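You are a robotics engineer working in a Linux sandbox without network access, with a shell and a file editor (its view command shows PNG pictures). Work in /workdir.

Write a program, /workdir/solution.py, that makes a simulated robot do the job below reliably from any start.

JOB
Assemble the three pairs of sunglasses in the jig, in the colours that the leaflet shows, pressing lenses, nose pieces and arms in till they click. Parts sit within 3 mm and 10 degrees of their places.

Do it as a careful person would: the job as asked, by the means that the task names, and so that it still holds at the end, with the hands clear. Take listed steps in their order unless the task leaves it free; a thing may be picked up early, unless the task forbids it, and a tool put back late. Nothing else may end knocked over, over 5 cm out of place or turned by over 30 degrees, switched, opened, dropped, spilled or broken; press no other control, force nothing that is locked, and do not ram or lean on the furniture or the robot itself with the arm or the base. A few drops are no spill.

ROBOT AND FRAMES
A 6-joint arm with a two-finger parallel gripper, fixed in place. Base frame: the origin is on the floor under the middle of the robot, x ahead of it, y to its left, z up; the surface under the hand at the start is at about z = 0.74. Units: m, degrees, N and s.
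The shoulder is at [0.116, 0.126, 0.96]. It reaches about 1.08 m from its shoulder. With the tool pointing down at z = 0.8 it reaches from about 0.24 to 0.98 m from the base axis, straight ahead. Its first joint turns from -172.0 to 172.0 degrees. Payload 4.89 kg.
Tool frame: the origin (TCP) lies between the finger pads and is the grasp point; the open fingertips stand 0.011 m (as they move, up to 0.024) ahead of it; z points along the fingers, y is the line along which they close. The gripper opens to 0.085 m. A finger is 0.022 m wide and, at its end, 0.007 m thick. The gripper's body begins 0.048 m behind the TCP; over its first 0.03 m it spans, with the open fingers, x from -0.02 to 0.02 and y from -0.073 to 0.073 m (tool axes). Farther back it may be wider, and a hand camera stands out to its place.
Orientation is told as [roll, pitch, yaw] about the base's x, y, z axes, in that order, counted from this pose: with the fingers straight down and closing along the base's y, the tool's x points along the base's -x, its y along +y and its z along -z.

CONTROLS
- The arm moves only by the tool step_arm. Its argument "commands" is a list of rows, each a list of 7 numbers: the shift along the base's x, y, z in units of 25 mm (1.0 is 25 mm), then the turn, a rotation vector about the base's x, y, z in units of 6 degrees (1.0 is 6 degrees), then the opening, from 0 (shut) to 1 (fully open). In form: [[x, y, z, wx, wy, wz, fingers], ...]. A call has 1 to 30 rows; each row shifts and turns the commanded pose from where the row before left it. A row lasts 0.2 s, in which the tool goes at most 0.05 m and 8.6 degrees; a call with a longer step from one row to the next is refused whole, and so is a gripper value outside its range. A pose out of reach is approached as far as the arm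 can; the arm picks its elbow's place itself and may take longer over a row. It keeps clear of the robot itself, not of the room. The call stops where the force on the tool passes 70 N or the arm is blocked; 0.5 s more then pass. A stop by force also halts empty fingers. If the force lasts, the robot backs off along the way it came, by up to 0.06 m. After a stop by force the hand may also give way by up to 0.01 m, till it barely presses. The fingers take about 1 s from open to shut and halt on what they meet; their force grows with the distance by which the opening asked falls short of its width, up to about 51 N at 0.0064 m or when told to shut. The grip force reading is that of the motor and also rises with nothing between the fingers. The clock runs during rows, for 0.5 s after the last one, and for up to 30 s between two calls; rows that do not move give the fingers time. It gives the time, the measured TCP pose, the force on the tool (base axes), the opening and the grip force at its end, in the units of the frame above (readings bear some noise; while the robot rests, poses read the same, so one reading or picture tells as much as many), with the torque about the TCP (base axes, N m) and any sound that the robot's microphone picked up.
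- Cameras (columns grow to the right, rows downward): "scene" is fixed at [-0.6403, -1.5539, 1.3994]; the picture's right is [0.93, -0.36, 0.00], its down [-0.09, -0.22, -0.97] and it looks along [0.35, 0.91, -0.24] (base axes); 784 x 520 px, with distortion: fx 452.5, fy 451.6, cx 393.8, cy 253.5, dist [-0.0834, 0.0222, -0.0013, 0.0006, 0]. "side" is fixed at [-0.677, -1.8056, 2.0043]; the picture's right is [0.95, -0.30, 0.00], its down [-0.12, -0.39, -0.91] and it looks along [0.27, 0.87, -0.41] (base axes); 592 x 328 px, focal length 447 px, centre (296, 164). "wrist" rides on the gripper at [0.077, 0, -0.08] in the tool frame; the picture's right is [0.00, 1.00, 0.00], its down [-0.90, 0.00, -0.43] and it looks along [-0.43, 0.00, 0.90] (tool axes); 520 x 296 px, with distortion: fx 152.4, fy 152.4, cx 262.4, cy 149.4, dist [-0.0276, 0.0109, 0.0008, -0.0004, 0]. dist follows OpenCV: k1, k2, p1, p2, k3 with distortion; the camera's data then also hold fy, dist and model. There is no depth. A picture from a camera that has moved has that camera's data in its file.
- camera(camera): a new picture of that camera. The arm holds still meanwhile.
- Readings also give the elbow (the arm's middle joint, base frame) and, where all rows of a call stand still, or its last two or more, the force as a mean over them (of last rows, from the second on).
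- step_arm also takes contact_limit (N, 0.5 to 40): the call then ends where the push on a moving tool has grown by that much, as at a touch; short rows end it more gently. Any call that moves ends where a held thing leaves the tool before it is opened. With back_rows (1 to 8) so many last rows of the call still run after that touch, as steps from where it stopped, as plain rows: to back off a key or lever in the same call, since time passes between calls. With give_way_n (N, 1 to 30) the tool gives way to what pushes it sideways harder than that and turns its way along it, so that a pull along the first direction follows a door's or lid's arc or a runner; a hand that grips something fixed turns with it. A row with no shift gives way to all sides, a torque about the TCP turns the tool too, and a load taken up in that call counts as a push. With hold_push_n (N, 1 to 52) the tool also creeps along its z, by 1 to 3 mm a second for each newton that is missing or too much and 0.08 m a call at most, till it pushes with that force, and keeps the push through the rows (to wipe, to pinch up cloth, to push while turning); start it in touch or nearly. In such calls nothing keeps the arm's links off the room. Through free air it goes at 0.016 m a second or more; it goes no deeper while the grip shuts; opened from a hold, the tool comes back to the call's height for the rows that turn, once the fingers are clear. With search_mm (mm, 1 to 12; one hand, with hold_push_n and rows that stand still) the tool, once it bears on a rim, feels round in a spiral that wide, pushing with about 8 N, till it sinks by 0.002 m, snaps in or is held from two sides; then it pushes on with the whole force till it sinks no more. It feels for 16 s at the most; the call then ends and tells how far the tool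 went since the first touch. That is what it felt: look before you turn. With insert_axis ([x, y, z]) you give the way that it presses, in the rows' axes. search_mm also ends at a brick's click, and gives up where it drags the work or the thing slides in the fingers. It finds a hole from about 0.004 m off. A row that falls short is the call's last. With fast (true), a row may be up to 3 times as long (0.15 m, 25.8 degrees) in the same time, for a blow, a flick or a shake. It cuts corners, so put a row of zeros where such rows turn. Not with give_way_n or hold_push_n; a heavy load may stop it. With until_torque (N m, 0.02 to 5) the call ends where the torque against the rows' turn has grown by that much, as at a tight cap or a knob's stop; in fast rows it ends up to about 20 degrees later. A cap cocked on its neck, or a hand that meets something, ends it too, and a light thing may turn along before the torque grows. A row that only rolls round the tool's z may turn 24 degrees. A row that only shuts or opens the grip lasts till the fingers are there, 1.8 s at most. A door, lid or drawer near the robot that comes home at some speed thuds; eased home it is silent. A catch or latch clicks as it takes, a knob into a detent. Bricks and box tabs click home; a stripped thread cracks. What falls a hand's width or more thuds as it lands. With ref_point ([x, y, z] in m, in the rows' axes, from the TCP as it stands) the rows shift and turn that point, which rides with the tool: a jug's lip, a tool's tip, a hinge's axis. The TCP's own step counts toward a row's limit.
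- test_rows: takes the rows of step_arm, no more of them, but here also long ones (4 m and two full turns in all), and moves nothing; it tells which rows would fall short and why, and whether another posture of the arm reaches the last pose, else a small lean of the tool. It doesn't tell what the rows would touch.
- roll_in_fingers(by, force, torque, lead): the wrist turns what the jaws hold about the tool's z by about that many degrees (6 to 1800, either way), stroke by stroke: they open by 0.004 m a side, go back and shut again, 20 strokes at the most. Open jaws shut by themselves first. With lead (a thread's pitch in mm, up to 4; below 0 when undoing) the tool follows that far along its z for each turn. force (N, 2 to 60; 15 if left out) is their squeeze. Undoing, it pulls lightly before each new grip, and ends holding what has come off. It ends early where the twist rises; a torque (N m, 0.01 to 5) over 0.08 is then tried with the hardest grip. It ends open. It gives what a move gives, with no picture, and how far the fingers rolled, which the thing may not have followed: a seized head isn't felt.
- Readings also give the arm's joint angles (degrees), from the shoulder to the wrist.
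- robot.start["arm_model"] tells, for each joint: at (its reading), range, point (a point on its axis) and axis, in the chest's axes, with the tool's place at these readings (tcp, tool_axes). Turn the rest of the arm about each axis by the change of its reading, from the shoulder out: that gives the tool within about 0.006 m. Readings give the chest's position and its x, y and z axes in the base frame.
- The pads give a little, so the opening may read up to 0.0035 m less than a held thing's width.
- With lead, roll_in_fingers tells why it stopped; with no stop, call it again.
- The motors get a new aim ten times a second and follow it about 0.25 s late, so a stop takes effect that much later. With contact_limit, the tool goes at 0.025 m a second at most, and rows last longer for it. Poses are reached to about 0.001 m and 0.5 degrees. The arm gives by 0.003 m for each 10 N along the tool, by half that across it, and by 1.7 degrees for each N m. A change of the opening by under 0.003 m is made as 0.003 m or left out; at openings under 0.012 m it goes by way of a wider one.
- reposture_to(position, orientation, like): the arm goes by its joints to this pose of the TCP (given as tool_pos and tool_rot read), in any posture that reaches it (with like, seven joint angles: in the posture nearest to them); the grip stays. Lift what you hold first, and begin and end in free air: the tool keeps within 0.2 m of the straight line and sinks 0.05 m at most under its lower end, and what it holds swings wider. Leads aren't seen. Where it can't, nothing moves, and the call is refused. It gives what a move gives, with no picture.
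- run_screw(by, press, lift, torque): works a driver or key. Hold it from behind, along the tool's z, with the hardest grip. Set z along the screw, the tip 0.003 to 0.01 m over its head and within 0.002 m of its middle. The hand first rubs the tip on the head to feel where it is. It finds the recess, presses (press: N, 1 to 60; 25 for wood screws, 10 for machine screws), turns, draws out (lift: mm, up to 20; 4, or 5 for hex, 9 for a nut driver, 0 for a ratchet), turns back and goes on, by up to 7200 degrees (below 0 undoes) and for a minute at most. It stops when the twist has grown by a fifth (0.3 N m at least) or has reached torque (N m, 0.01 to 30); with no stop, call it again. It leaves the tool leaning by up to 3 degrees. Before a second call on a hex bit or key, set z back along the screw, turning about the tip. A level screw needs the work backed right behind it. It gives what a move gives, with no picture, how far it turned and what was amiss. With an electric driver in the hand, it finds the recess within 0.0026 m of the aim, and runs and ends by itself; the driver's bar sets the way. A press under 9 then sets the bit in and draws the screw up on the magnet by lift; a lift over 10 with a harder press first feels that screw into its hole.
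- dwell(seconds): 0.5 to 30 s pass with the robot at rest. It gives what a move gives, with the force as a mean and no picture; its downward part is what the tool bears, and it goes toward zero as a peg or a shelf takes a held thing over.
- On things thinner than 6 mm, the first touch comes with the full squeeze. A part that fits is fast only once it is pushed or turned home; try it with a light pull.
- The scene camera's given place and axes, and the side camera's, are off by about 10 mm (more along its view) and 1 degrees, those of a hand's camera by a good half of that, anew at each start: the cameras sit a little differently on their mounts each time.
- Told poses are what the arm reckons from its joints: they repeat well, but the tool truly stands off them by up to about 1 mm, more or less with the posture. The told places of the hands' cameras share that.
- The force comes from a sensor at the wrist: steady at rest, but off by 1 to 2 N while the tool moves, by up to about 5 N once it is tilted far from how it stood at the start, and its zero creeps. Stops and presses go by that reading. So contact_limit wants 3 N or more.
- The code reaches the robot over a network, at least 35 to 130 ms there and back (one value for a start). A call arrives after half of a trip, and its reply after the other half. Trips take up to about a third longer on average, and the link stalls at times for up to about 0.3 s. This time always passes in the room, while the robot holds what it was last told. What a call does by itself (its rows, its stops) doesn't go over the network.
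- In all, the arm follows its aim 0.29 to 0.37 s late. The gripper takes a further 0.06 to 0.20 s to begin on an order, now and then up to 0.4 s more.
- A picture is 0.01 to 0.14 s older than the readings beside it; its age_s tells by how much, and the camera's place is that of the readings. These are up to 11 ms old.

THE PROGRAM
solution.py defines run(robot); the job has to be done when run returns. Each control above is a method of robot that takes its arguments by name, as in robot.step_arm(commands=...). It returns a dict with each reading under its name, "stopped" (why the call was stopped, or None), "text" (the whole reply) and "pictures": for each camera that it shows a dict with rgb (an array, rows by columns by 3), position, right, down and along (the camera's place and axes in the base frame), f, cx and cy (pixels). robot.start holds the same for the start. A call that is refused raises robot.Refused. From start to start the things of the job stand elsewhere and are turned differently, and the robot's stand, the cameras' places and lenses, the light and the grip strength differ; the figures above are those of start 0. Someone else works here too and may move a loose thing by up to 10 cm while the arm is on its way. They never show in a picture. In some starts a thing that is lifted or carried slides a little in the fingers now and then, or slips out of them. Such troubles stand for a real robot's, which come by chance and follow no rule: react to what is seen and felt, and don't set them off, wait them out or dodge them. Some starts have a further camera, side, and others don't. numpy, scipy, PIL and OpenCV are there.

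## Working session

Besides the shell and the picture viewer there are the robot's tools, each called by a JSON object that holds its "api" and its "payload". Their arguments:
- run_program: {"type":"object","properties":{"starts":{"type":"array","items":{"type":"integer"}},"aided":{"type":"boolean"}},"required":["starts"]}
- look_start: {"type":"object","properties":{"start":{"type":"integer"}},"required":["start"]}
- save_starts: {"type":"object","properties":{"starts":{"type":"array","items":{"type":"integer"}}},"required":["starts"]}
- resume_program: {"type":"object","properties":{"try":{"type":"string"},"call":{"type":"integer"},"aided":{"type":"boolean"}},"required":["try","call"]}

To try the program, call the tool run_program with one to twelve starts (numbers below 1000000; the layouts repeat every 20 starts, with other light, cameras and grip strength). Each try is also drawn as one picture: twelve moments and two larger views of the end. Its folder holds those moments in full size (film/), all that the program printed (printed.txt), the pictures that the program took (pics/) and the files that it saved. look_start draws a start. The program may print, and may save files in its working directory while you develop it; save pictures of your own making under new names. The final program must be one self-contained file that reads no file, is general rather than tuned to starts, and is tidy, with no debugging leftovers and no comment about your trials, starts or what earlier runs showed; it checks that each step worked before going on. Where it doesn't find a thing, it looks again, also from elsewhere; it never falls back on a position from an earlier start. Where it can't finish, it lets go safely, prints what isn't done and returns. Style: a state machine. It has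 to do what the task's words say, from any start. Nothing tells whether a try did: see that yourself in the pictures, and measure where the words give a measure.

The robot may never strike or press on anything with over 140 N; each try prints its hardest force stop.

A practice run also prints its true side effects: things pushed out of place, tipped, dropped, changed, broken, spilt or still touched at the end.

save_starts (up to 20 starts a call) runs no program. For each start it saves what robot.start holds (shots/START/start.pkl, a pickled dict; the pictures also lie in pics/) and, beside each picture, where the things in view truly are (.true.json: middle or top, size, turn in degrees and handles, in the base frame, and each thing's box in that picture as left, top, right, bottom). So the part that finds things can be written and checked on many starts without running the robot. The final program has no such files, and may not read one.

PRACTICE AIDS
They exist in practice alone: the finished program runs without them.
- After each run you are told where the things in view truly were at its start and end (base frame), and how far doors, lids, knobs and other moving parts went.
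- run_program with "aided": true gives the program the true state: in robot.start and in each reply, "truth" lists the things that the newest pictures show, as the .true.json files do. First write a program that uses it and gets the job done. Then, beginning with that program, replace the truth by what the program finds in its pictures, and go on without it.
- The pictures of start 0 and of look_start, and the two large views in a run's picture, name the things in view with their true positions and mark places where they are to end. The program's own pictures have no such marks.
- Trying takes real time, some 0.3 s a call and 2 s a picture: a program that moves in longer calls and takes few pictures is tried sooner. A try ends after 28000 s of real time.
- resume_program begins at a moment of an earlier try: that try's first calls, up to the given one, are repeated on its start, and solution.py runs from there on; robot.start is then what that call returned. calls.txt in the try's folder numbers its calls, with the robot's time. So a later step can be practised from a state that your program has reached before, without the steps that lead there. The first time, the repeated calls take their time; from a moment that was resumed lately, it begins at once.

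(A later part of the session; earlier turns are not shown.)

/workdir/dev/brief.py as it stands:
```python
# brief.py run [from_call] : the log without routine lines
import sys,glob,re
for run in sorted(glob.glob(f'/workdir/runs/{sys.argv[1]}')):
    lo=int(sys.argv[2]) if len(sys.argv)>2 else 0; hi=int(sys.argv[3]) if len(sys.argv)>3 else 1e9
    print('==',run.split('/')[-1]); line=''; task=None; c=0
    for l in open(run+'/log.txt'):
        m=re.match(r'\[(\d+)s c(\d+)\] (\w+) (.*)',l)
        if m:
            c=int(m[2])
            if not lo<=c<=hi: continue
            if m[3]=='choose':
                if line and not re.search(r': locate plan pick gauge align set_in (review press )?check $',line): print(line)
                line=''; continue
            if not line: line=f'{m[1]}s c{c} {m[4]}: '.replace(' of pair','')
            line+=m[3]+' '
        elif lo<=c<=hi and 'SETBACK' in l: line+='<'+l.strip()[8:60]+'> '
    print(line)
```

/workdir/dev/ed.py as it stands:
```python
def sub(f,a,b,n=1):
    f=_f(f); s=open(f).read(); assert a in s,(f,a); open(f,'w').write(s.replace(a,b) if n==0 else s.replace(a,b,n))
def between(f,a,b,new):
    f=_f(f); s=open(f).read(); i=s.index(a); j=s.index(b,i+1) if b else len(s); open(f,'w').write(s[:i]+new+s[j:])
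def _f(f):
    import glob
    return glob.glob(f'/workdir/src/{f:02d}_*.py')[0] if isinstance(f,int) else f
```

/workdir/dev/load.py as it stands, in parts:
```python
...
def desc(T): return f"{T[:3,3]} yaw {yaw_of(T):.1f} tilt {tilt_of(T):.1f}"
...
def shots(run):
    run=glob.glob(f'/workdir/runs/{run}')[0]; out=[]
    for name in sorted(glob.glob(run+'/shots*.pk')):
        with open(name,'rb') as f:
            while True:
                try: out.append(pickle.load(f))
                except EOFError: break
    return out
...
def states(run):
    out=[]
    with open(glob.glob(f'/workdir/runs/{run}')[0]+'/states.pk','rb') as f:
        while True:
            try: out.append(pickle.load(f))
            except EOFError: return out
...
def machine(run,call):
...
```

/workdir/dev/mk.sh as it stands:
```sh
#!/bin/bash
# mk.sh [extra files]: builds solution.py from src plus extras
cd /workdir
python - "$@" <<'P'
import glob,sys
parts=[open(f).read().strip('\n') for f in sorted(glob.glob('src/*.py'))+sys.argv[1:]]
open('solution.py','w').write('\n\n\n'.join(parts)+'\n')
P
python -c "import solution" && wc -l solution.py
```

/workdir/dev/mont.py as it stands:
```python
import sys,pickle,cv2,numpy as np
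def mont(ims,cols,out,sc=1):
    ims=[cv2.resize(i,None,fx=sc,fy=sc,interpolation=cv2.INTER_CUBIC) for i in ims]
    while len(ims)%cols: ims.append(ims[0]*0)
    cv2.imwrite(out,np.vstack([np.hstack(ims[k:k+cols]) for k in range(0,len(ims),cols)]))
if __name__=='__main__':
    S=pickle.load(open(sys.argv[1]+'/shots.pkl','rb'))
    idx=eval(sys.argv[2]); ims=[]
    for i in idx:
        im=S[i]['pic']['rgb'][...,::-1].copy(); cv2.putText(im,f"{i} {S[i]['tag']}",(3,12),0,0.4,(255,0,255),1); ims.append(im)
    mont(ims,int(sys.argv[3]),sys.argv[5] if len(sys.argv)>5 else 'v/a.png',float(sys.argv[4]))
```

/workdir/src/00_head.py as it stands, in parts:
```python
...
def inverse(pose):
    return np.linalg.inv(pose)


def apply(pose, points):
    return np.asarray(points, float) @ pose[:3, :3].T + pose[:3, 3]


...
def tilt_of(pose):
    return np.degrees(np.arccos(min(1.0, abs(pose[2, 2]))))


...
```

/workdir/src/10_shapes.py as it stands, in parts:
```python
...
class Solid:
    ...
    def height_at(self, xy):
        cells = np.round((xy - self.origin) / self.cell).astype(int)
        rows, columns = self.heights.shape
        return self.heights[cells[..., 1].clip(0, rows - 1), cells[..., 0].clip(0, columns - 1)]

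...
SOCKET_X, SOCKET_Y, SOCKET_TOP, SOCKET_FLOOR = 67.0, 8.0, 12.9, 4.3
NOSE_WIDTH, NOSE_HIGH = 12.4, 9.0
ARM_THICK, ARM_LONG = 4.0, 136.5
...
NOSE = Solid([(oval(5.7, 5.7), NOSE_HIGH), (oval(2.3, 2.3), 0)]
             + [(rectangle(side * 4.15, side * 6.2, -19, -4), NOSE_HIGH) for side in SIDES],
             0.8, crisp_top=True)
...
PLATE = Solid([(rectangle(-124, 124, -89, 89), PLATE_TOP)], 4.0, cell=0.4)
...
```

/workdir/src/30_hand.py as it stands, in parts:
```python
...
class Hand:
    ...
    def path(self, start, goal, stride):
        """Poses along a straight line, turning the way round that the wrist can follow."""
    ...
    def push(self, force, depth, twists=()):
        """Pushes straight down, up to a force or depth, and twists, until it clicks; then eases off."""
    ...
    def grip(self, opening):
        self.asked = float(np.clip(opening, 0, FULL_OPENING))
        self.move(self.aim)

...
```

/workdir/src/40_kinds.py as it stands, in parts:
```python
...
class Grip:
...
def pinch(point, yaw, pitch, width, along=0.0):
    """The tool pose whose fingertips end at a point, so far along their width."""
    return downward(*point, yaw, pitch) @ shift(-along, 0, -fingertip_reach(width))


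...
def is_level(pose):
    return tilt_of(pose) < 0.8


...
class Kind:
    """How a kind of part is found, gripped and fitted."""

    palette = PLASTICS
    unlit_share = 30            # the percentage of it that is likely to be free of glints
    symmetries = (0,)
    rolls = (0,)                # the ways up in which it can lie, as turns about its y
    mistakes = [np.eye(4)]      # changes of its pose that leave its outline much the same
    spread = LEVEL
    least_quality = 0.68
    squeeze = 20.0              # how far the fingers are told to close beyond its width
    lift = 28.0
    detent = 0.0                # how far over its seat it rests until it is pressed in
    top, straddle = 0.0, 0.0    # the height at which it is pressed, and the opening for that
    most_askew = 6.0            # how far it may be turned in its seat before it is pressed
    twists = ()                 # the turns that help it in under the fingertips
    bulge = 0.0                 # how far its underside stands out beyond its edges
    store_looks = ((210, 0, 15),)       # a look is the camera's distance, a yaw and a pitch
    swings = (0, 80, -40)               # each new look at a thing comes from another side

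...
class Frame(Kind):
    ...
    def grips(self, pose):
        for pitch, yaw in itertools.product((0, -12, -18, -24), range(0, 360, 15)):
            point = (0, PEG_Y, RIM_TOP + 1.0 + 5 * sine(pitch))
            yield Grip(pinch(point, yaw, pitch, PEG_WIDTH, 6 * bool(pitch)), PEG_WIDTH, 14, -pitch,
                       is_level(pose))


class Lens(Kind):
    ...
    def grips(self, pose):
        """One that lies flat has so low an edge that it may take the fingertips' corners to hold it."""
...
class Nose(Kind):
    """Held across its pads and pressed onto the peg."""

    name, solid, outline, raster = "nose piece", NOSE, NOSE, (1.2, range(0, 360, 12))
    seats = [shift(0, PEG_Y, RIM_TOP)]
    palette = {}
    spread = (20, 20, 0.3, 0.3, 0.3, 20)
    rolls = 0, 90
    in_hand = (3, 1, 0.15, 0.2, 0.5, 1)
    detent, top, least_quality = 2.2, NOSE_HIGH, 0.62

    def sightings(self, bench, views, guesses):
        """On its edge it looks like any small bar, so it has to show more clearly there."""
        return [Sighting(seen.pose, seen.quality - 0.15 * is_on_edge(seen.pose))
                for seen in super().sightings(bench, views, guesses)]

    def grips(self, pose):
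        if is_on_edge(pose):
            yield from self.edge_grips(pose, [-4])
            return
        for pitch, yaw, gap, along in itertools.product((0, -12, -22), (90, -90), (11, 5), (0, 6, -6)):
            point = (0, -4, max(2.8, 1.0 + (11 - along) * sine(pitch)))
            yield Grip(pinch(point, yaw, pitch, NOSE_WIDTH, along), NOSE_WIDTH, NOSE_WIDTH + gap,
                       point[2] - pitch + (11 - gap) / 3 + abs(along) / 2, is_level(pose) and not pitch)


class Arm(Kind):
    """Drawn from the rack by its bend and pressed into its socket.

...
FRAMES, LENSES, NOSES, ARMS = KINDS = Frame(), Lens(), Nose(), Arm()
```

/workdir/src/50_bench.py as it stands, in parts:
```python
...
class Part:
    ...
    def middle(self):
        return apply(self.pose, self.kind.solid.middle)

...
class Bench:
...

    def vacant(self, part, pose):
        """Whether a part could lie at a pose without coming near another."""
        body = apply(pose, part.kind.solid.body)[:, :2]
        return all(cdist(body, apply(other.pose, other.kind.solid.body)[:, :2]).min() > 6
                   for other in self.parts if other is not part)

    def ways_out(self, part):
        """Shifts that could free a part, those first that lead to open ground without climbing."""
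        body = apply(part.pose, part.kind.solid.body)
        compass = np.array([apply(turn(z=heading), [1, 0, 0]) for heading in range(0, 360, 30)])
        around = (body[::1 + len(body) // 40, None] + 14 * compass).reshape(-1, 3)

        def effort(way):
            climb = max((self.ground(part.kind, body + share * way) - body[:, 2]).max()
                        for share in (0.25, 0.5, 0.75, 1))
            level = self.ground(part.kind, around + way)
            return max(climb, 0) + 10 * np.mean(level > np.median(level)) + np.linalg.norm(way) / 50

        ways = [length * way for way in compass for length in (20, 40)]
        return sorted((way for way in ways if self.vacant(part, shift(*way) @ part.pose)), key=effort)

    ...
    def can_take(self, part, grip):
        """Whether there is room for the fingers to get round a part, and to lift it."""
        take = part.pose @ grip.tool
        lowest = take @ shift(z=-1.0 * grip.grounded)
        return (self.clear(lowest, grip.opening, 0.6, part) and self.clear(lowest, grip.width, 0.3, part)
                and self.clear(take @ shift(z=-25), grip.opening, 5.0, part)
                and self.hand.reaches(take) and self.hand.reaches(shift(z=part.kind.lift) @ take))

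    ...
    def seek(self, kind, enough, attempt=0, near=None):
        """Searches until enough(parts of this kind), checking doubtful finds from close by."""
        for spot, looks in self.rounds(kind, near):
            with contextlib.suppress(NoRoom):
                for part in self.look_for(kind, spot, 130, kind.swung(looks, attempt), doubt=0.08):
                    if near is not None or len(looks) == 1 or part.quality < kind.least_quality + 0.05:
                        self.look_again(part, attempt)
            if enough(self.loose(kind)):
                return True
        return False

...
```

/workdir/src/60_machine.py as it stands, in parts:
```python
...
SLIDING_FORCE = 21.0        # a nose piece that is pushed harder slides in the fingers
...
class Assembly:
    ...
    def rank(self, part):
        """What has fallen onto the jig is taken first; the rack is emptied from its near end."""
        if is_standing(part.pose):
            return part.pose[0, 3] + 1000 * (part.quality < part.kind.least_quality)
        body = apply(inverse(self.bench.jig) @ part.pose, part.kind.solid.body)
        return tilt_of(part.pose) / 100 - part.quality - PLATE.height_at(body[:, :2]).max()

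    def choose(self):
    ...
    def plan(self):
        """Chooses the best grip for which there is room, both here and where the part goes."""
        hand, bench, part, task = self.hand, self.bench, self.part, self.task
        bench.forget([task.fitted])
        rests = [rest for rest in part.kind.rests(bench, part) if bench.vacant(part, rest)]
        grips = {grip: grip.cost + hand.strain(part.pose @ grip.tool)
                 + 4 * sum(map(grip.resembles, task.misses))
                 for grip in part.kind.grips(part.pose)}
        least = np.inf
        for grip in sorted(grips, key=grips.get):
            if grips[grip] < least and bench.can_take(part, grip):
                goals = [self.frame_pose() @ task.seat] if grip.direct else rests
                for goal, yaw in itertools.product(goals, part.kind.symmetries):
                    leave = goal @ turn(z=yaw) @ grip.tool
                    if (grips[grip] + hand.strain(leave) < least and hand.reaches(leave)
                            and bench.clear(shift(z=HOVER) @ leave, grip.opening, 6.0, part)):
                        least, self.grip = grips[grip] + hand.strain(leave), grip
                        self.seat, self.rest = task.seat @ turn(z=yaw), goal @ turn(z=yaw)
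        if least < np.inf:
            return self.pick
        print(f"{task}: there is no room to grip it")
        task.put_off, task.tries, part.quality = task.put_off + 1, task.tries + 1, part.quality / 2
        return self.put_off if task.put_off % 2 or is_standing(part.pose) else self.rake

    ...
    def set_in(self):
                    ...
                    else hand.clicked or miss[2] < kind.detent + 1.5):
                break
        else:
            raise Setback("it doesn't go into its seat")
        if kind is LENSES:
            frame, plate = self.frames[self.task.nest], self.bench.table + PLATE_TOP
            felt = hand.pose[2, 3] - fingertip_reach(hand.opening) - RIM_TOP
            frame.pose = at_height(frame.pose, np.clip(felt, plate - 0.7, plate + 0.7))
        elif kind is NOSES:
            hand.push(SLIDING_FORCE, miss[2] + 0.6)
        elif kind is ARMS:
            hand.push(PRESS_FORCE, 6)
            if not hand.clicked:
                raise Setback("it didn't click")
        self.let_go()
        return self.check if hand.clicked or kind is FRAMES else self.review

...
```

View /workdir/v/a.png

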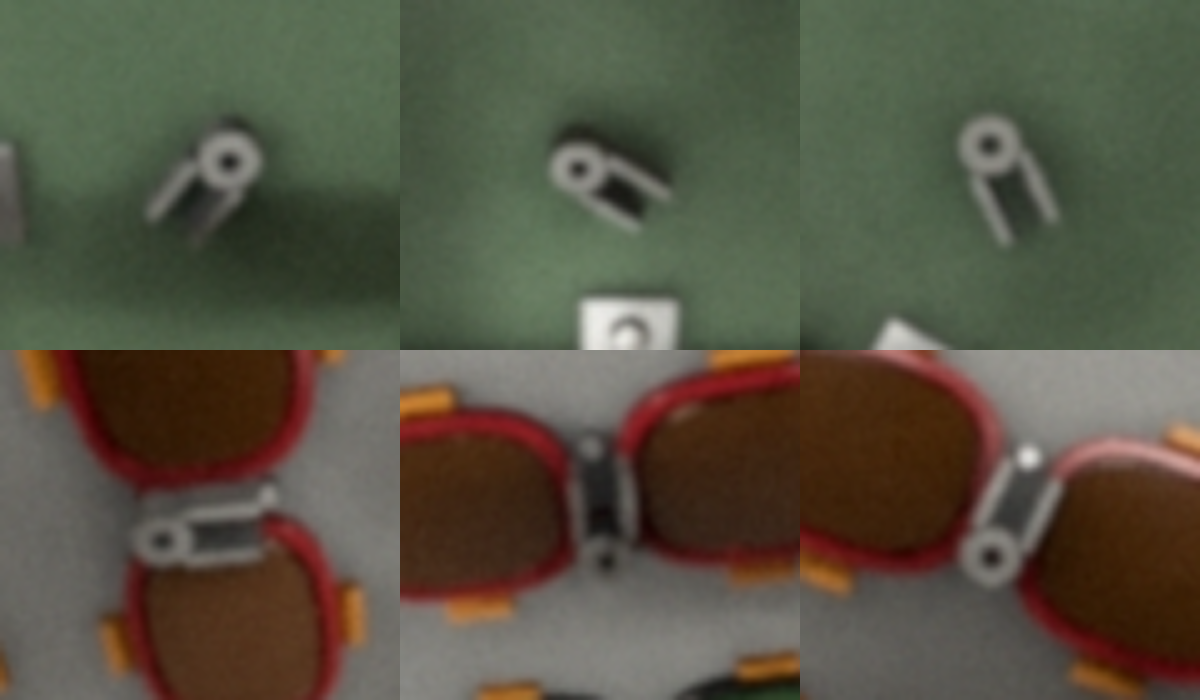

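```bash
cd /workdir && cat > dev/t.py <<'E'
from ed import *
sub(40,'''    least_quality = 0.68
''','''    least_quality = 0.68
    doubt = 0.08                # what falls short of that by so much is worth a closer look
''')
sub(40,'''    detent, top, least_quality = 2.2, NOSE_HIGH, 0.62
''','''    detent, top = 2.2, NOSE_HIGH
    least_quality, doubt = 0.56, 0.03
''')
sub(40,'''                       point[2] - pitch + (11 - gap) / 3 + abs(along) / 2, is_level(pose) and not pitch)
''','''                       point[2] - pitch + (11 - gap) / 3 + abs(along) / 2, is_level(pose) and not pitch)
        for yaw, along in itertools.product((0, 180), (0, 5, -5)):
            yield Grip(pinch((0, NOSE.middle[1], 2.8), yaw, 0, NOSE_LONG, along), NOSE_LONG,
                       NOSE_LONG + 8, 12 + abs(along) / 2, False)
''')
sub(10,'NOSE_WIDTH, NOSE_HIGH = 12.4, 9.0','NOSE_WIDTH, NOSE_LONG, NOSE_HIGH = 12.4, 24.7, 9.0')
sub(50,'''        around = (body[::1 + len(body) // 40, None] + 14 * compass).reshape(-1, 3)
''','''        rings = np.vstack([radius * compass for radius in (10, 20, 30)])
        around = (body[::1 + len(body) // 40, None] + rings).reshape(-1, 3)
''')
sub(50,'doubt=0.08):','kind.doubt):')
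sub(50,'part.quality < kind.least_quality + 0.05','part.quality < kind.least_quality + 0.1')
sub(50,'''    def vacant(self, part, pose):''','''    def is_on_jig(self, part):
        body = apply(inverse(self.jig) @ part.pose, part.kind.solid.body)
        return PLATE.height_at(body[:, :2]).any()

    def vacant(self, part, pose):''')
sub(60,'''        body = apply(inverse(self.bench.jig) @ part.pose, part.kind.solid.body)
        return tilt_of(part.pose) / 100 - part.quality - PLATE.height_at(body[:, :2]).max()
''','''        return tilt_of(part.pose) / 100 - part.quality - 10 * self.bench.is_on_jig(part)
''')
sub(60,'''            if grips[grip] < least and bench.can_take(part, grip):
''','''            if grips[grip] < least and bench.can_take(part, grip):
                if part.kind is NOSES and bench.is_on_jig(part):    # a slant may not show there
                    grip.direct = False
''')
sub(60,'''        elif kind is NOSES:
            hand.push(SLIDING_FORCE''','''        elif kind is NOSES and attempt < 2:
            hand.push(SLIDING_FORCE''')
E
PYTHONPATH=$PYTHONPATH:dev python dev/t.py
python - <<'E'
import sys; sys.path.insert(0,'dev')
from load import *
A=machine('036_start38',524-0) if 0 else None
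print([ (d['call'],d['state']) for d in states('036_start38') if 515<=d['call']<=525])
A=machine('036_start38',700); print(A.plan().__name__,desc(A.grip.tool),A.grip.width); print(np.array(A.bench.ways_out(A.part)[:4]))
E
grep -h "passed its limit" -B3 runs/03[036]*/log.txt | grep -v "^--" | sed 's/  */ /g' | cut -c1-150 | head -70
```

```text
[(515, 'check'), (515, 'choose'), (515, 'locate'), (524, 'plan'), (524, 'put_off'), (524, 'choose'), (524, 'locate')]
pick [-5.   -6.65 26.49] yaw -0.0 tilt 0.0 24.7
[[-20.     0.     0.  ]
 [-17.32  10.     0.  ]
 [-17.32 -10.     0.  ]
 [-34.64  20.     0.  ]]
[771s c536] set_in nose piece of pair 3
 feel True [ 696.5 -168.7 782.9] y-0.2 t0.4 [ 0.2 -0.2 0.5] miss [ 0.1 -0.3 0.8]
 push (5, 12) None [ 696.6 -168.6 782.9] y-0.2 t0.3 peak [ 0.7 -0.3 7.3] miss [ 0.3 -0.2 0.8] 
 !! stopped in row 1: the force on the tool passed its limit at 70 N (the readings are from af [ 697.1 -169.2 779.7] y-0.2 t0.5 [-1.9 0.6 3.9] 12.0
 push (5, 12) None [ 527.7 -168.3 787.9] y180.0 t0.4 peak [-0.8 0.2 5.8] miss [1.5 0.2 5.2] 
 feel True [ 526.1 -168.8 783.9] y180.0 t0.4 [0.6 0. 1.2] miss [-0.1 -0.3 1.2]
 push (5, 12) None [ 526.2 -168.9 783.9] y180.0 t0.4 peak [-0.7 1. 8.4] miss [-0. -0.4 1.2] 
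 !! stopped in row 1: the force on the tool passed its limit at 78 N (the readings are from af [ 526.2 -169.4 779.3] y179.9 t0.3 [-0.3 0.5 4.4] 12.0
[797s c549] set_in nose piece of pair 2
 feel True [ 711.3 -120.7 783.5] y0.8 t0.4 [ 1. -0.1 -0.2] miss [-0. -0. 1.]
 push (5, 12) None [ 711.6 -120.8 783.5] y0.8 t0.4 peak [-0.4 0.5 6.1] miss [ 0.3 -0.1 1. ] 
 !! stopped in row 1: the force on the tool passed its limit at 70 N (the readings are from af [ 711.7 -120.5 779.6] y0.8 t0.5 [0.1 0.3 0.5] 12.0
[1381s c884] pick white arm of pair 1
 fit pick arm #186 q0.88 [ 613.8 -372.7 757. ] y-30.4 t82.7 d[-0.2 0.3 0. ] r[0. 0. 0.4] | true-est [ 0.4 -0.6 -3.9] y152.0 t95
 feel True [ 561.6 -336.2 768.6] y-30.2 t25.8 [ 0.3 -0.9 1.7] miss [ -68.7 -293.3 -7.7]
 !! stopped in row 1: the force on the tool passed its limit at 70 N (the readings are from af [ 562.4 -334.4 771.3] y-29.9 t25.7 [ 0. -0.7 1.8] 0.0
[729s c484] press blue lens of pair 1
 feel True [ 570.9 -154.9 780.5] y-0.0 t0.2 [ 0.3 -0.4 1.2] miss [ 0.1 -0.7 2.2]
 !! heard: snap [ 570.8 -154.7 779.1] y-0.0 t0.2 [-0.2 -0.3 3.1] 21.5
 !! stopped in row 1: the force on the tool passed its limit at 70 N (the readings are from af [ 570.8 -154.7 779.1] y-0.0 t0.2 [-0.2 -0.3 3.1] 21.5
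[859s c584] pick brown lens of pair 2
 fit pick lens #155 q0.80 [ 739.3 -156.8 740.9] y116.5 t0.0 d[ 0. -0.1 0. ] r[0. 0. 0.1] | true-est [-1.3 -1.2 0.1] y117.0 t180
 feel True [ 739.4 -157.4 761.3] y-63.2 t0.1 [0.2 0.7 1. ] miss [ 34.1 -103.9 -16.5]
 !! stopped in row 1: the force on the tool passed its limit at 70 N (the readings are from af [ 739.8 -157.8 765.7] y-63.3 t0.3 [-1.8 1.3 4.7] 31.6
 push (5, 12) None [677.6 -68.7 790.6] y1.0 t0.2 peak [-1.4 -0.1 5.8] miss [0.7 1.7 7.3] 
 feel True [676.1 -71.6 787.3] y1.0 t0.2 [ 0.7 -0.5 1. ] miss [-0.8 -1.2 4. ]
 push (5, 12) None [676.1 -71.6 787. ] y0.7 t0.5 peak [-0.3 0.3 7.7] miss [-0.9 -1.3 3.6] 
 !! stopped in row 1: the force on the tool passed its limit at 119 N (the readings are from a [675.4 -71. 788.2] y0.9 t0.3 [-1.8 0. 4. ] 0.0
[481s c320] press brown lens of pair 2
 feel True [703.7 -37.1 779.8] y0.5 t0.2 [-0.1 -0.8 0.1] miss [-0.1 -0.2 2. ]
 !! heard: snap [703.7 -37.2 778. ] y0.4 t0.6 [-3. -0.7 25.3] 22.5
 !! stopped in row 1: the force on the tool passed its limit at 70 N (the readings are from af [703.8 -37.4 778.5] y0.4 t0.3 [-2.2 -0.4 3.9] 22.0
[821s c549] press brown lens of pair 2
 feel True [ 605.2 -103.5 780.3] y-0.1 t0.2 [-0.1 0.5 1.3] miss [0.3 0.1 2.2]
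 !! heard: snap [ 604.7 -103.4 779.3] y-0.3 t0.1 [0.1 0.7 2. ] 22.0
 !! stopped in row 1: the force on the tool passed its limit at 70 N (the readings are from af [ 604.7 -103.4 779.3] y-0.3 t0.1 [0.1 0.7 2. ] 22.0
[409s c270] press brown lens of pair 2
 feel True [604.6 14.9 779.7] y-0.1 t0.4 [-0.6 0.2 1.3] miss [0.2 0.5 2.1]
 !! heard: snap [604.2 14.8 778.6] y-0.1 t0.5 [-1. 0.2 1.9] 21.9
 !! stopped in row 1: the force on the tool passed its limit at 70 N (the readings are from af [604.2 14.8 778.6] y-0.1 t0.5 [-1. 0.2 1.9] 21.9
[631s c438] press brown lens of pair 2
 feel True [ 755. -103.9 780.5] y0.6 t0.2 [ 0.6 -0.1 0. ] miss [-0.5 0.5 2.1]
 !! heard: snap [ 754.7 -103.6 779.1] y0.6 t0.6 [0. 0.3 4. ] 22.0
 !! stopped in row 1: the force on the tool passed its limit at 70 N (the readings are from af [ 754.7 -103.6 779.1] y0.6 t0.6 [0. 0.3 4. ] 22.0
```

```bash
cd /workdir && dev/mk.sh dev/dbg.py
```

```text
1970 solution.py
```

{"api": "run_program", "payload": {"starts": [26,27,28,29,31,33], "aided": true}}

```text
start 26: the program ran to its end; ended at 1869 s after 1138 calls; force stops 1, the hardest at 70 N; side effects: none; picture: runs/037_start26/film.png
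truly, at the start (base frame, m): black frame middle [0.655, 0.101, 0.747], turned -124.0 degrees; red frame middle [0.511, 0.16, 0.747], turned 112.0 degrees; white frame middle [0.719, 0.293, 0.747], turned 77.0 degrees; green lens middle [0.543, -0.314, 0.756], turned -85.0 degrees; green lens middle [0.607, -0.399, 0.763], turned -100.0 degrees; brown lens middle [0.515, -0.388, 0.763], turned -90.0 degrees; brown lens middle [0.685, -0.313, 0.763], turned -98.0 degrees; blue lens middle [0.6, -0.323, 0.763], turned -90.0 degrees; blue lens middle [0.686, -0.391, 0.763], turned -87.0 degrees; nose piece middle [0.65, 0.263, 0.745], turned -170.0 degrees; nose piece middle [0.581, 0.268, 0.745], turned 55.0 degrees; black arm middle [0.66, -0.511, 0.814], turned 0.0 degrees; black arm middle [0.54, -0.511, 0.814], turned 0.0 degrees; red arm middle [0.5, -0.511, 0.814], turned 0.0 degrees; red arm middle [0.62, -0.511, 0.814], turned 0.0 degrees; white arm middle [0.58, -0.511, 0.814], turned 0.0 degrees
truly, at the end (base frame, m): black frame middle [0.69, -0.12, 0.757], turned -91.0 degrees; red frame middle [0.605, -0.12, 0.757], turned -89.0 degrees; white frame middle [0.52, -0.12, 0.757], turned -91.0 degrees; green lens middle [0.691, -0.086, 0.754], turned -90.0 degrees; green lens middle [0.689, -0.154, 0.754], turned -91.0 degrees; brown lens middle [0.606, -0.154, 0.754], turned -90.0 degrees; brown lens middle [0.604, -0.086, 0.754], turned -89.0 degrees; blue lens middle [0.519, -0.154, 0.754], turned -90.0 degrees; blue lens middle [0.52, -0.086, 0.754], turned -90.0 degrees; nose piece middle [0.523, -0.121, 0.76], turned -88.0 degrees; nose piece middle [0.608, -0.12, 0.76], turned -89.0 degrees; nose piece middle [0.693, -0.121, 0.76], turned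 -90.0 degrees; black arm middle [0.689, -0.187, 0.823], turned -90.0 degrees; black arm middle [0.691, -0.054, 0.823], turned -91.0 degrees; red arm middle [0.604, -0.053, 0.823], turned -88.0 degrees; red arm middle [0.606, -0.187, 0.823], turned -88.0 degrees
804s pick green lens of pair 3: the fingers missed it
1218s gauge black arm of pair 3: a move was stopped: stopped in row 11: the held thing left the tool; t
1554s gauge black arm of pair 3: a move was stopped: stopped in row 12: the held thing left the tool; t
1710s pick black arm of pair 3: a move was stopped: stopped in row 4: the held thing left the tool; th
All three pairs are assembled.

start 27: the program ran to its end; ended at 1774 s after 1175 calls; force stops 0; side effects: none; picture: runs/037_start27/film.png
truly, at the start (base frame, m): black frame middle [0.877, -0.033, 0.747], turned -101.0 degrees; red frame middle [0.571, 0.501, 0.747], turned -176.0 degrees; white frame middle [0.834, 0.217, 0.747], turned -9.0 degrees; green lens middle [0.596, -0.21, 0.749], turned -91.0 degrees; green lens middle [0.649, -0.293, 0.763], turned -102.0 degrees; brown lens middle [0.572, -0.282, 0.763], turned -106.0 degrees; brown lens middle [0.713, -0.215, 0.758], turned -89.0 degrees; blue lens middle [0.65, -0.222, 0.763], turned -90.0 degrees; blue lens middle [0.735, -0.288, 0.763], turned -90.0 degrees; nose piece middle [0.644, 0.143, 0.745], turned 55.0 degrees; nose piece middle [0.558, 0.246, 0.745], turned -16.0 degrees; nose piece middle [0.755, 0.32, 0.745], turned 56.0 degrees; black arm middle [0.71, -0.411, 0.814], turned 0.0 degrees; black arm middle [0.59, -0.411, 0.814], turned 0.0 degrees; red arm middle [0.55, -0.411, 0.814], turned 0.0 degrees; red arm middle [0.67, -0.411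, 0.814], turned 0.0 degrees
truly, at the end (base frame, m): black frame middle [0.74, -0.02, 0.757], turned -91.0 degrees; red frame middle [0.655, -0.02, 0.757], turned -89.0 degrees; white frame middle [0.57, -0.019, 0.757], turned -90.0 degrees; green lens middle [0.74, 0.014, 0.754], turned -90.0 degrees; green lens middle [0.739, -0.054, 0.754], turned -91.0 degrees; brown lens middle [0.654, 0.014, 0.754], turned -89.0 degrees; brown lens middle [0.655, -0.054, 0.754], turned -90.0 degrees; blue lens middle [0.57, 0.015, 0.754], turned -91.0 degrees; blue lens middle [0.57, -0.053, 0.754], turned -93.0 degrees; nose piece middle [0.573, -0.019, 0.76], turned -90.0 degrees; nose piece middle [0.658, -0.02, 0.76], turned -89.0 degrees; nose piece middle [0.743, -0.02, 0.76], turned -91.0 degrees; black arm middle [0.739, -0.087, 0.823], turned -90.0 degrees; black arm middle [0.74, 0.047, 0.823], turned -90.0 degrees; red arm middle [0.654, 0.047, 0.823], turned -88.0 degrees; red arm middle [0.656, -0.087, 0.823], turned -90.0 degrees
312s align white frame of pair 1: a move was stopped: stopped in row 13: the held thing left the tool; t
414s align red frame of pair 2: a move was stopped: stopped in row 7: the held thing left the tool; th
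931s align nose piece of pair 3: it slipped out of the fingers
1324s pick white arm of pair 1: a move was stopped: stopped in row 4: the held thing left the tool; th
1433s gauge white arm of pair 1: a move was stopped: stopped in row 12: the held thing left the tool; t
All three pairs are assembled.

start 28: the program ran to its end; ended at 1760 s after 1138 calls; force stops 1, the hardest at 70 N; side effects: none; picture: runs/037_start28/film.png
truly, at the start (base frame, m): black frame middle [0.496, 0.307, 0.747], turned 87.0 degrees; red frame middle [0.438, 0.006, 0.747], turned 66.0 degrees; white frame middle [0.739, 0.17, 0.747], turned -171.0 degrees; green lens middle [0.515, -0.223, 0.763], turned -90.0 degrees; green lens middle [0.62, -0.298, 0.758], turned -93.0 degrees; brown lens middle [0.507, -0.299, 0.763], turned -90.0 degrees; brown lens middle [0.685, -0.223, 0.763], turned -90.0 degrees; blue lens middle [0.572, -0.217, 0.757], turned -81.0 degrees; blue lens middle [0.695, -0.297, 0.762], turned -97.0 degrees; nose piece middle [0.755, 0.309, 0.745], turned -171.0 degrees; nose piece middle [0.581, 0.342, 0.745], turned 77.0 degrees; nose piece middle [0.608, 0.165, 0.745], turned -176.0 degrees; black arm middle [0.66, -0.411, 0.814], turned 0.0 degrees; black arm middle [0.54, -0.411, 0.814], turned 0.0 degrees; red arm middle [0.5, -0.411, 0.814], turned 0.0 degrees; red arm middle [0.62, -0.411, 0.814], turned 0.0 degrees
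truly, at the end (base frame, m): black frame middle [0.69, -0.021, 0.757], turned -89.0 degrees; red frame middle [0.605, -0.021, 0.757], turned -90.0 degrees; white frame middle [0.52, -0.021, 0.757], turned -90.0 degrees; green lens middle [0.689, 0.013, 0.754], turned -89.0 degrees; green lens middle [0.69, -0.055, 0.754], turned -88.0 degrees; brown lens middle [0.605, -0.055, 0.754], turned -91.0 degrees; brown lens middle [0.605, 0.013, 0.754], turned -90.0 degrees; blue lens middle [0.52, 0.013, 0.754], turned -90.0 degrees; blue lens middle [0.52, -0.055, 0.754], turned -90.0 degrees; nose piece middle [0.607, -0.02, 0.76], turned -94.0 degrees; nose piece middle [0.523, -0.021, 0.76], turned -91.0 degrees; nose piece middle [0.693, -0.021, 0.76], turned -88.0 degrees; black arm middle [0.69, -0.087, 0.823], turned -90.0 degrees; black arm middle [0.689, 0.046, 0.823], turned -88.0 degrees; red arm middle [0.605, 0.046, 0.823], turned -90.0 degrees; red arm middle [0.604, -0.087, 0.823], turned -90.0 degrees
All three pairs are assembled.

start 29: the program ran to its end; ended at 1354 s after 917 calls; force stops 0; side effects: none; picture: runs/037_start29/film.png
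truly, at the start (base frame, m): black frame middle [0.583, -0.102, 0.747], turned -106.0 degrees; red frame middle [0.757, 0.082, 0.747], turned -71.0 degrees; white frame middle [0.704, 0.303, 0.747], turned -169.0 degrees; green lens middle [0.666, -0.315, 0.763], turned -100.0 degrees; green lens middle [0.75, -0.388, 0.763], turned -90.0 degrees; brown lens middle [0.671, -0.392, 0.763], turned -84.0 degrees; brown lens middle [0.835, -0.323, 0.763], turned -90.0 degrees; blue lens middle [0.75, -0.323, 0.763], turned -90.0 degrees; blue lens middle [0.835, -0.388, 0.763], turned -90.0 degrees; nose piece middle [0.662, 0.015, 0.745], turned 64.0 degrees; nose piece middle [0.621, 0.155, 0.745], turned 158.0 degrees; nose piece middle [0.79, 0.241, 0.745], turned -77.0 degrees; black arm middle [0.81, -0.511, 0.814], turned 0.0 degrees; black arm middle [0.69, -0.511, 0.814], turned 0.0 degrees; red arm middle [0.65, -0.511, 0.814], turned 0.0 degrees; red arm middle [0.77, -0.511, 0.814], turned 0.0 degrees
truly, at the end (base frame, m): black frame middle [0.839, -0.121, 0.757], turned -90.0 degrees; red frame middle [0.755, -0.121, 0.757], turned -89.0 degrees; white frame middle [0.67, -0.121, 0.757], turned -89.0 degrees; green lens middle [0.839, -0.087, 0.754], turned -90.0 degrees; green lens middle [0.839, -0.155, 0.754], turned -90.0 degrees; brown lens middle [0.754, -0.087, 0.754], turned -89.0 degrees; brown lens middle [0.756, -0.155, 0.754], turned -88.0 degrees; blue lens middle [0.67, -0.087, 0.754], turned -89.0 degrees; blue lens middle [0.671, -0.155, 0.754], turned -90.0 degrees; nose piece middle [0.842, -0.121, 0.76], turned -89.0 degrees; nose piece middle [0.758, -0.121, 0.76], turned -88.0 degrees; nose piece middle [0.673, -0.121,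 0.76], turned -89.0 degrees; black arm middle [0.839, -0.188, 0.823], turned -89.0 degrees; black arm middle [0.84, -0.054, 0.823], turned -89.0 degrees; red arm middle [0.754, -0.054, 0.823], turned -88.0 degrees; red arm middle [0.756, -0.188, 0.823], turned -88.0 degrees
All three pairs are assembled.

start 31: the program ran to its end; ended at 2026 s after 1433 calls; force stops 0; side effects: none; picture: runs/037_start31/film.png
truly, at the start (base frame, m): black frame middle [0.563, 0.101, 0.747], turned 165.0 degrees; red frame middle [0.552, 0.269, 0.747], turned -53.0 degrees; white frame middle [0.737, -0.027, 0.747], turned -161.0 degrees; green lens middle [0.515, -0.373, 0.763], turned -90.0 degrees; green lens middle [0.6, -0.437, 0.763], turned -90.0 degrees; brown lens middle [0.511, -0.444, 0.763], turned -93.0 degrees; brown lens middle [0.68, -0.362, 0.763], turned -84.0 degrees; blue lens middle [0.619, -0.361, 0.758], turned -85.0 degrees; blue lens middle [0.678, -0.445, 0.763], turned -91.0 degrees; nose piece middle [0.492, 0.021, 0.745], turned 149.0 degrees; nose piece middle [0.422, -0.099, 0.745], turned 65.0 degrees; black arm middle [0.66, -0.561, 0.814], turned 0.0 degrees; black arm middle [0.54, -0.561, 0.814], turned 0.0 degrees; red arm middle [0.5, -0.561, 0.814], turned 0.0 degrees; red arm middle [0.62, -0.561, 0.814], turned 0.0 degrees; white arm middle [0.58, -0.561, 0.814], turned 0.0 degrees
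truly, at the end (base frame, m): black frame middle [0.69, -0.171, 0.757], turned -90.0 degrees; red frame middle [0.604, -0.171, 0.757], turned -90.0 degrees; white frame middle [0.52, -0.171, 0.757], turned -90.0 degrees; green lens middle [0.69, -0.205, 0.754], turned -88.0 degrees; green lens middle [0.69, -0.137, 0.754], turned -89.0 degrees; brown lens middle [0.604, -0.205, 0.754], turned -90.0 degrees; brown lens middle [0.604, -0.137, 0.754], turned -89.0 degrees; blue lens middle [0.52, -0.205, 0.754], turned -89.0 degrees; blue lens middle [0.52, -0.137, 0.754], turned -88.0 degrees; nose piece middle [0.693, -0.171, 0.76], turned -89.0 degrees; nose piece middle [0.523, -0.17, 0.76], turned -93.0 degrees; nose piece middle [0.607, -0.171, 0.76], turned -90.0 degrees; black arm middle [0.69, -0.238, 0.823], turned -89.0 degrees; black arm middle [0.69, -0.104, 0.823], turned -90.0 degrees; red arm middle [0.604, -0.104, 0.823], turned -90.0 degrees; red arm middle [0.604, -0.238, 0.823], turned -90.0 degrees
1113s review nose piece of pair 3: it doesn't lie in its seat
1800s set_in red arm of pair 2: it doesn't go into its seat
All three pairs are assembled.

start 33: the program ran to its end; ended at 1330 s after 865 calls; force stops 0; side effects: none; picture: runs/037_start33/film.png
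truly, at the start (base frame, m): black frame middle [0.559, 0.198, 0.747], turned -172.0 degrees; red frame middle [0.519, -0.016, 0.747], turned 58.0 degrees; white frame middle [0.801, 0.153, 0.747], turned -20.0 degrees; green lens middle [0.565, -0.323, 0.763], turned -90.0 degrees; green lens middle [0.651, -0.394, 0.763], turned -92.0 degrees; brown lens middle [0.555, -0.397, 0.763], turned -87.0 degrees; brown lens middle [0.735, -0.322, 0.763], turned -90.0 degrees; blue lens middle [0.65, -0.322, 0.763], turned -90.0 degrees; blue lens middle [0.734, -0.401, 0.763], turned -90.0 degrees; nose piece middle [0.564, 0.353, 0.745], turned -101.0 degrees; nose piece middle [0.63, 0.293, 0.745], turned 157.0 degrees; black arm middle [0.71, -0.511, 0.814], turned 0.0 degrees; black arm middle [0.59, -0.511, 0.814], turned 0.0 degrees; red arm middle [0.55, -0.511, 0.814], turned 0.0 degrees; red arm middle [0.67, -0.511, 0.814], turned 0.0 degrees; white arm middle [0.63, -0.511, 0.814], turned 0.0 degrees
truly, at the end (base frame, m): black frame middle [0.739, -0.121, 0.757], turned -90.0 degrees; red frame middle [0.656, -0.121, 0.757], turned -90.0 degrees; white frame middle [0.57, -0.12, 0.757], turned -90.0 degrees; green lens middle [0.739, -0.087, 0.754], turned -92.0 degrees; green lens middle [0.74, -0.155, 0.754], turned -89.0 degrees; brown lens middle [0.656, -0.155, 0.754], turned -90.0 degrees; brown lens middle [0.656, -0.087, 0.754], turned -91.0 degrees; blue lens middle [0.57, -0.086, 0.754], turned -89.0 degrees; blue lens middle [0.57, -0.154, 0.754], turned -90.0 degrees; nose piece middle [0.573, -0.119, 0.76], turned -90.0 degrees; nose piece middle [0.658, -0.121, 0.76], turned -90.0 degrees; nose piece middle [0.742, -0.121, 0.76],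 turned -91.0 degrees; black arm middle [0.74, -0.188, 0.823], turned -90.0 degrees; black arm middle [0.739, -0.054, 0.823], turned -89.0 degrees; red arm middle [0.656, -0.054, 0.823], turned -90.0 degrees; red arm middle [0.656, -0.188, 0.823], turned -90.0 degrees
All three pairs are assembled.
```

```bash
cd /workdir && python dev/brief.py '037*' | grep -v "survey\|inspect finish" | cut -c1-200 | sed 's/locate plan pick gauge/LPPG/; s/a move was stopped: stopped in//'; cat > dev/white.py <<'E'
from load import *
for run in sorted(glob.glob('/workdir/runs/'+sys.argv[1])):
    r=run.split('/')[-1]; S=shots(r); last={}
    for s in S[-8:]:
        T=[t for t in s['truth'] or [] if t['name']=='white arm']
        for t in T: last[round(t['centre'][1],1)]=(t['centre'],t['yaw'],t['tilt'])
    print(r,len(S[-1]['truth'] or []),len(S[-2]['truth'] or []),[(t['centre'],t['yaw'],t['tilt']) for t in S[-2]['truth'] or [] if t['name']=='white arm'])
E
python dev/white.py '03[67]*'
```

```text
== 037_start26
577s c377 brown lens 2: LPPG set_aside 
676s c437 green lens 3: LPPG set_aside 
779s c501 green lens 3: locate plan pick <the fingers missed it> recover 
808s c518 green lens 3: LPPG set_aside 
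1188s c768 black arm 3: LPPG < row 11: the held thin> recover 
1221s c783 black arm 3: search 
1252s c802 black arm 3: LPPG set_aside 
1299s c823 black arm 3: LPPG set_aside 
1523s c946 black arm 3: LPPG < row 12: the held thin> recover 
1557s c961 black arm 3: search 
1581s c976 black arm 3: LPPG set_aside 
1630s c997 black arm 3: LPPG set_aside 
1687s c1024 black arm 3: locate plan pick < row 4: the held thing> recover 
1713s c1038 black arm 3: search 
== 037_start27
282s c191 white frame 1: LPPG align < row 13: the held thin> recover 
315s c212 white frame 1: search 
377s c257 red frame 2: LPPG align < row 7: the held thing> recover 
417s c279 red frame 2: search 
601s c418 green lens 3: LPPG set_aside 
802s c556 brown lens 2: LPPG set_aside 
895s c621 nose piece 3: LPPG align <it slipped out of the fingers> recover 
933s c644 nose piece 3: search 
953s c659 nose piece 3: LPPG set_aside 
1298s c906 white arm 1: locate plan pick < row 4: the held thing> recover 
1327s c920 white arm 1: search 
1402s c963 white arm 1: LPPG < row 12: the held thin> recover 
1436s c977 white arm 1: search 
1458s c992 white arm 1: LPPG set_aside 
1502s c1013 white arm 1: LPPG set_aside 
== 037_start28
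736s c473 blue lens 1: LPPG set_aside 
829s c531 green lens 3: LPPG set_aside 
938s c601 blue lens 1: LPPG set_aside 
1043s c666 brown lens 2: LPPG set_aside 
== 037_start29
622s c429 brown lens 2: LPPG set_aside 
== 037_start31
367s c253 blue lens 1: LPPG set_aside 
400s c274 blue lens 1: LPPG set_aside 
437s c295 blue lens 1: LPPG set_aside 
469s c316 blue lens 1: LPPG set_aside 
627s c421 green lens 3: LPPG set_aside 
722s c482 green lens 3: LPPG set_aside 
820s c545 brown lens 2: LPPG set_aside 
852s c566 brown lens 2: LPPG set_aside 
942s c625 blue lens 1: LPPG set_aside 
1035s c685 nose piece 3: LPPG align set_in review <it doesn't lie in its seat> recover 
1116s c752 nose piece 3: LPPG set_aside 
1644s c1129 red arm 2: LPPG align set_in <it doesn't go into its seat> recover gauge align set_in check 
== 037_start33
628s c420 blue lens 1: LPPG set_aside 
727s c480 brown lens 2: LPPG set_aside 
036_start20 16 16 []
036_start21 16 16 []
036_start22 16 16 []
036_start23 16 16 []
036_start38 16 16 []
036_start39 16 16 []
037_start26 16 16 []
037_start27 16 16 []
037_start28 16 16 []
037_start29 16 16 []
037_start31 16 16 []
037_start33 16 16 []
```

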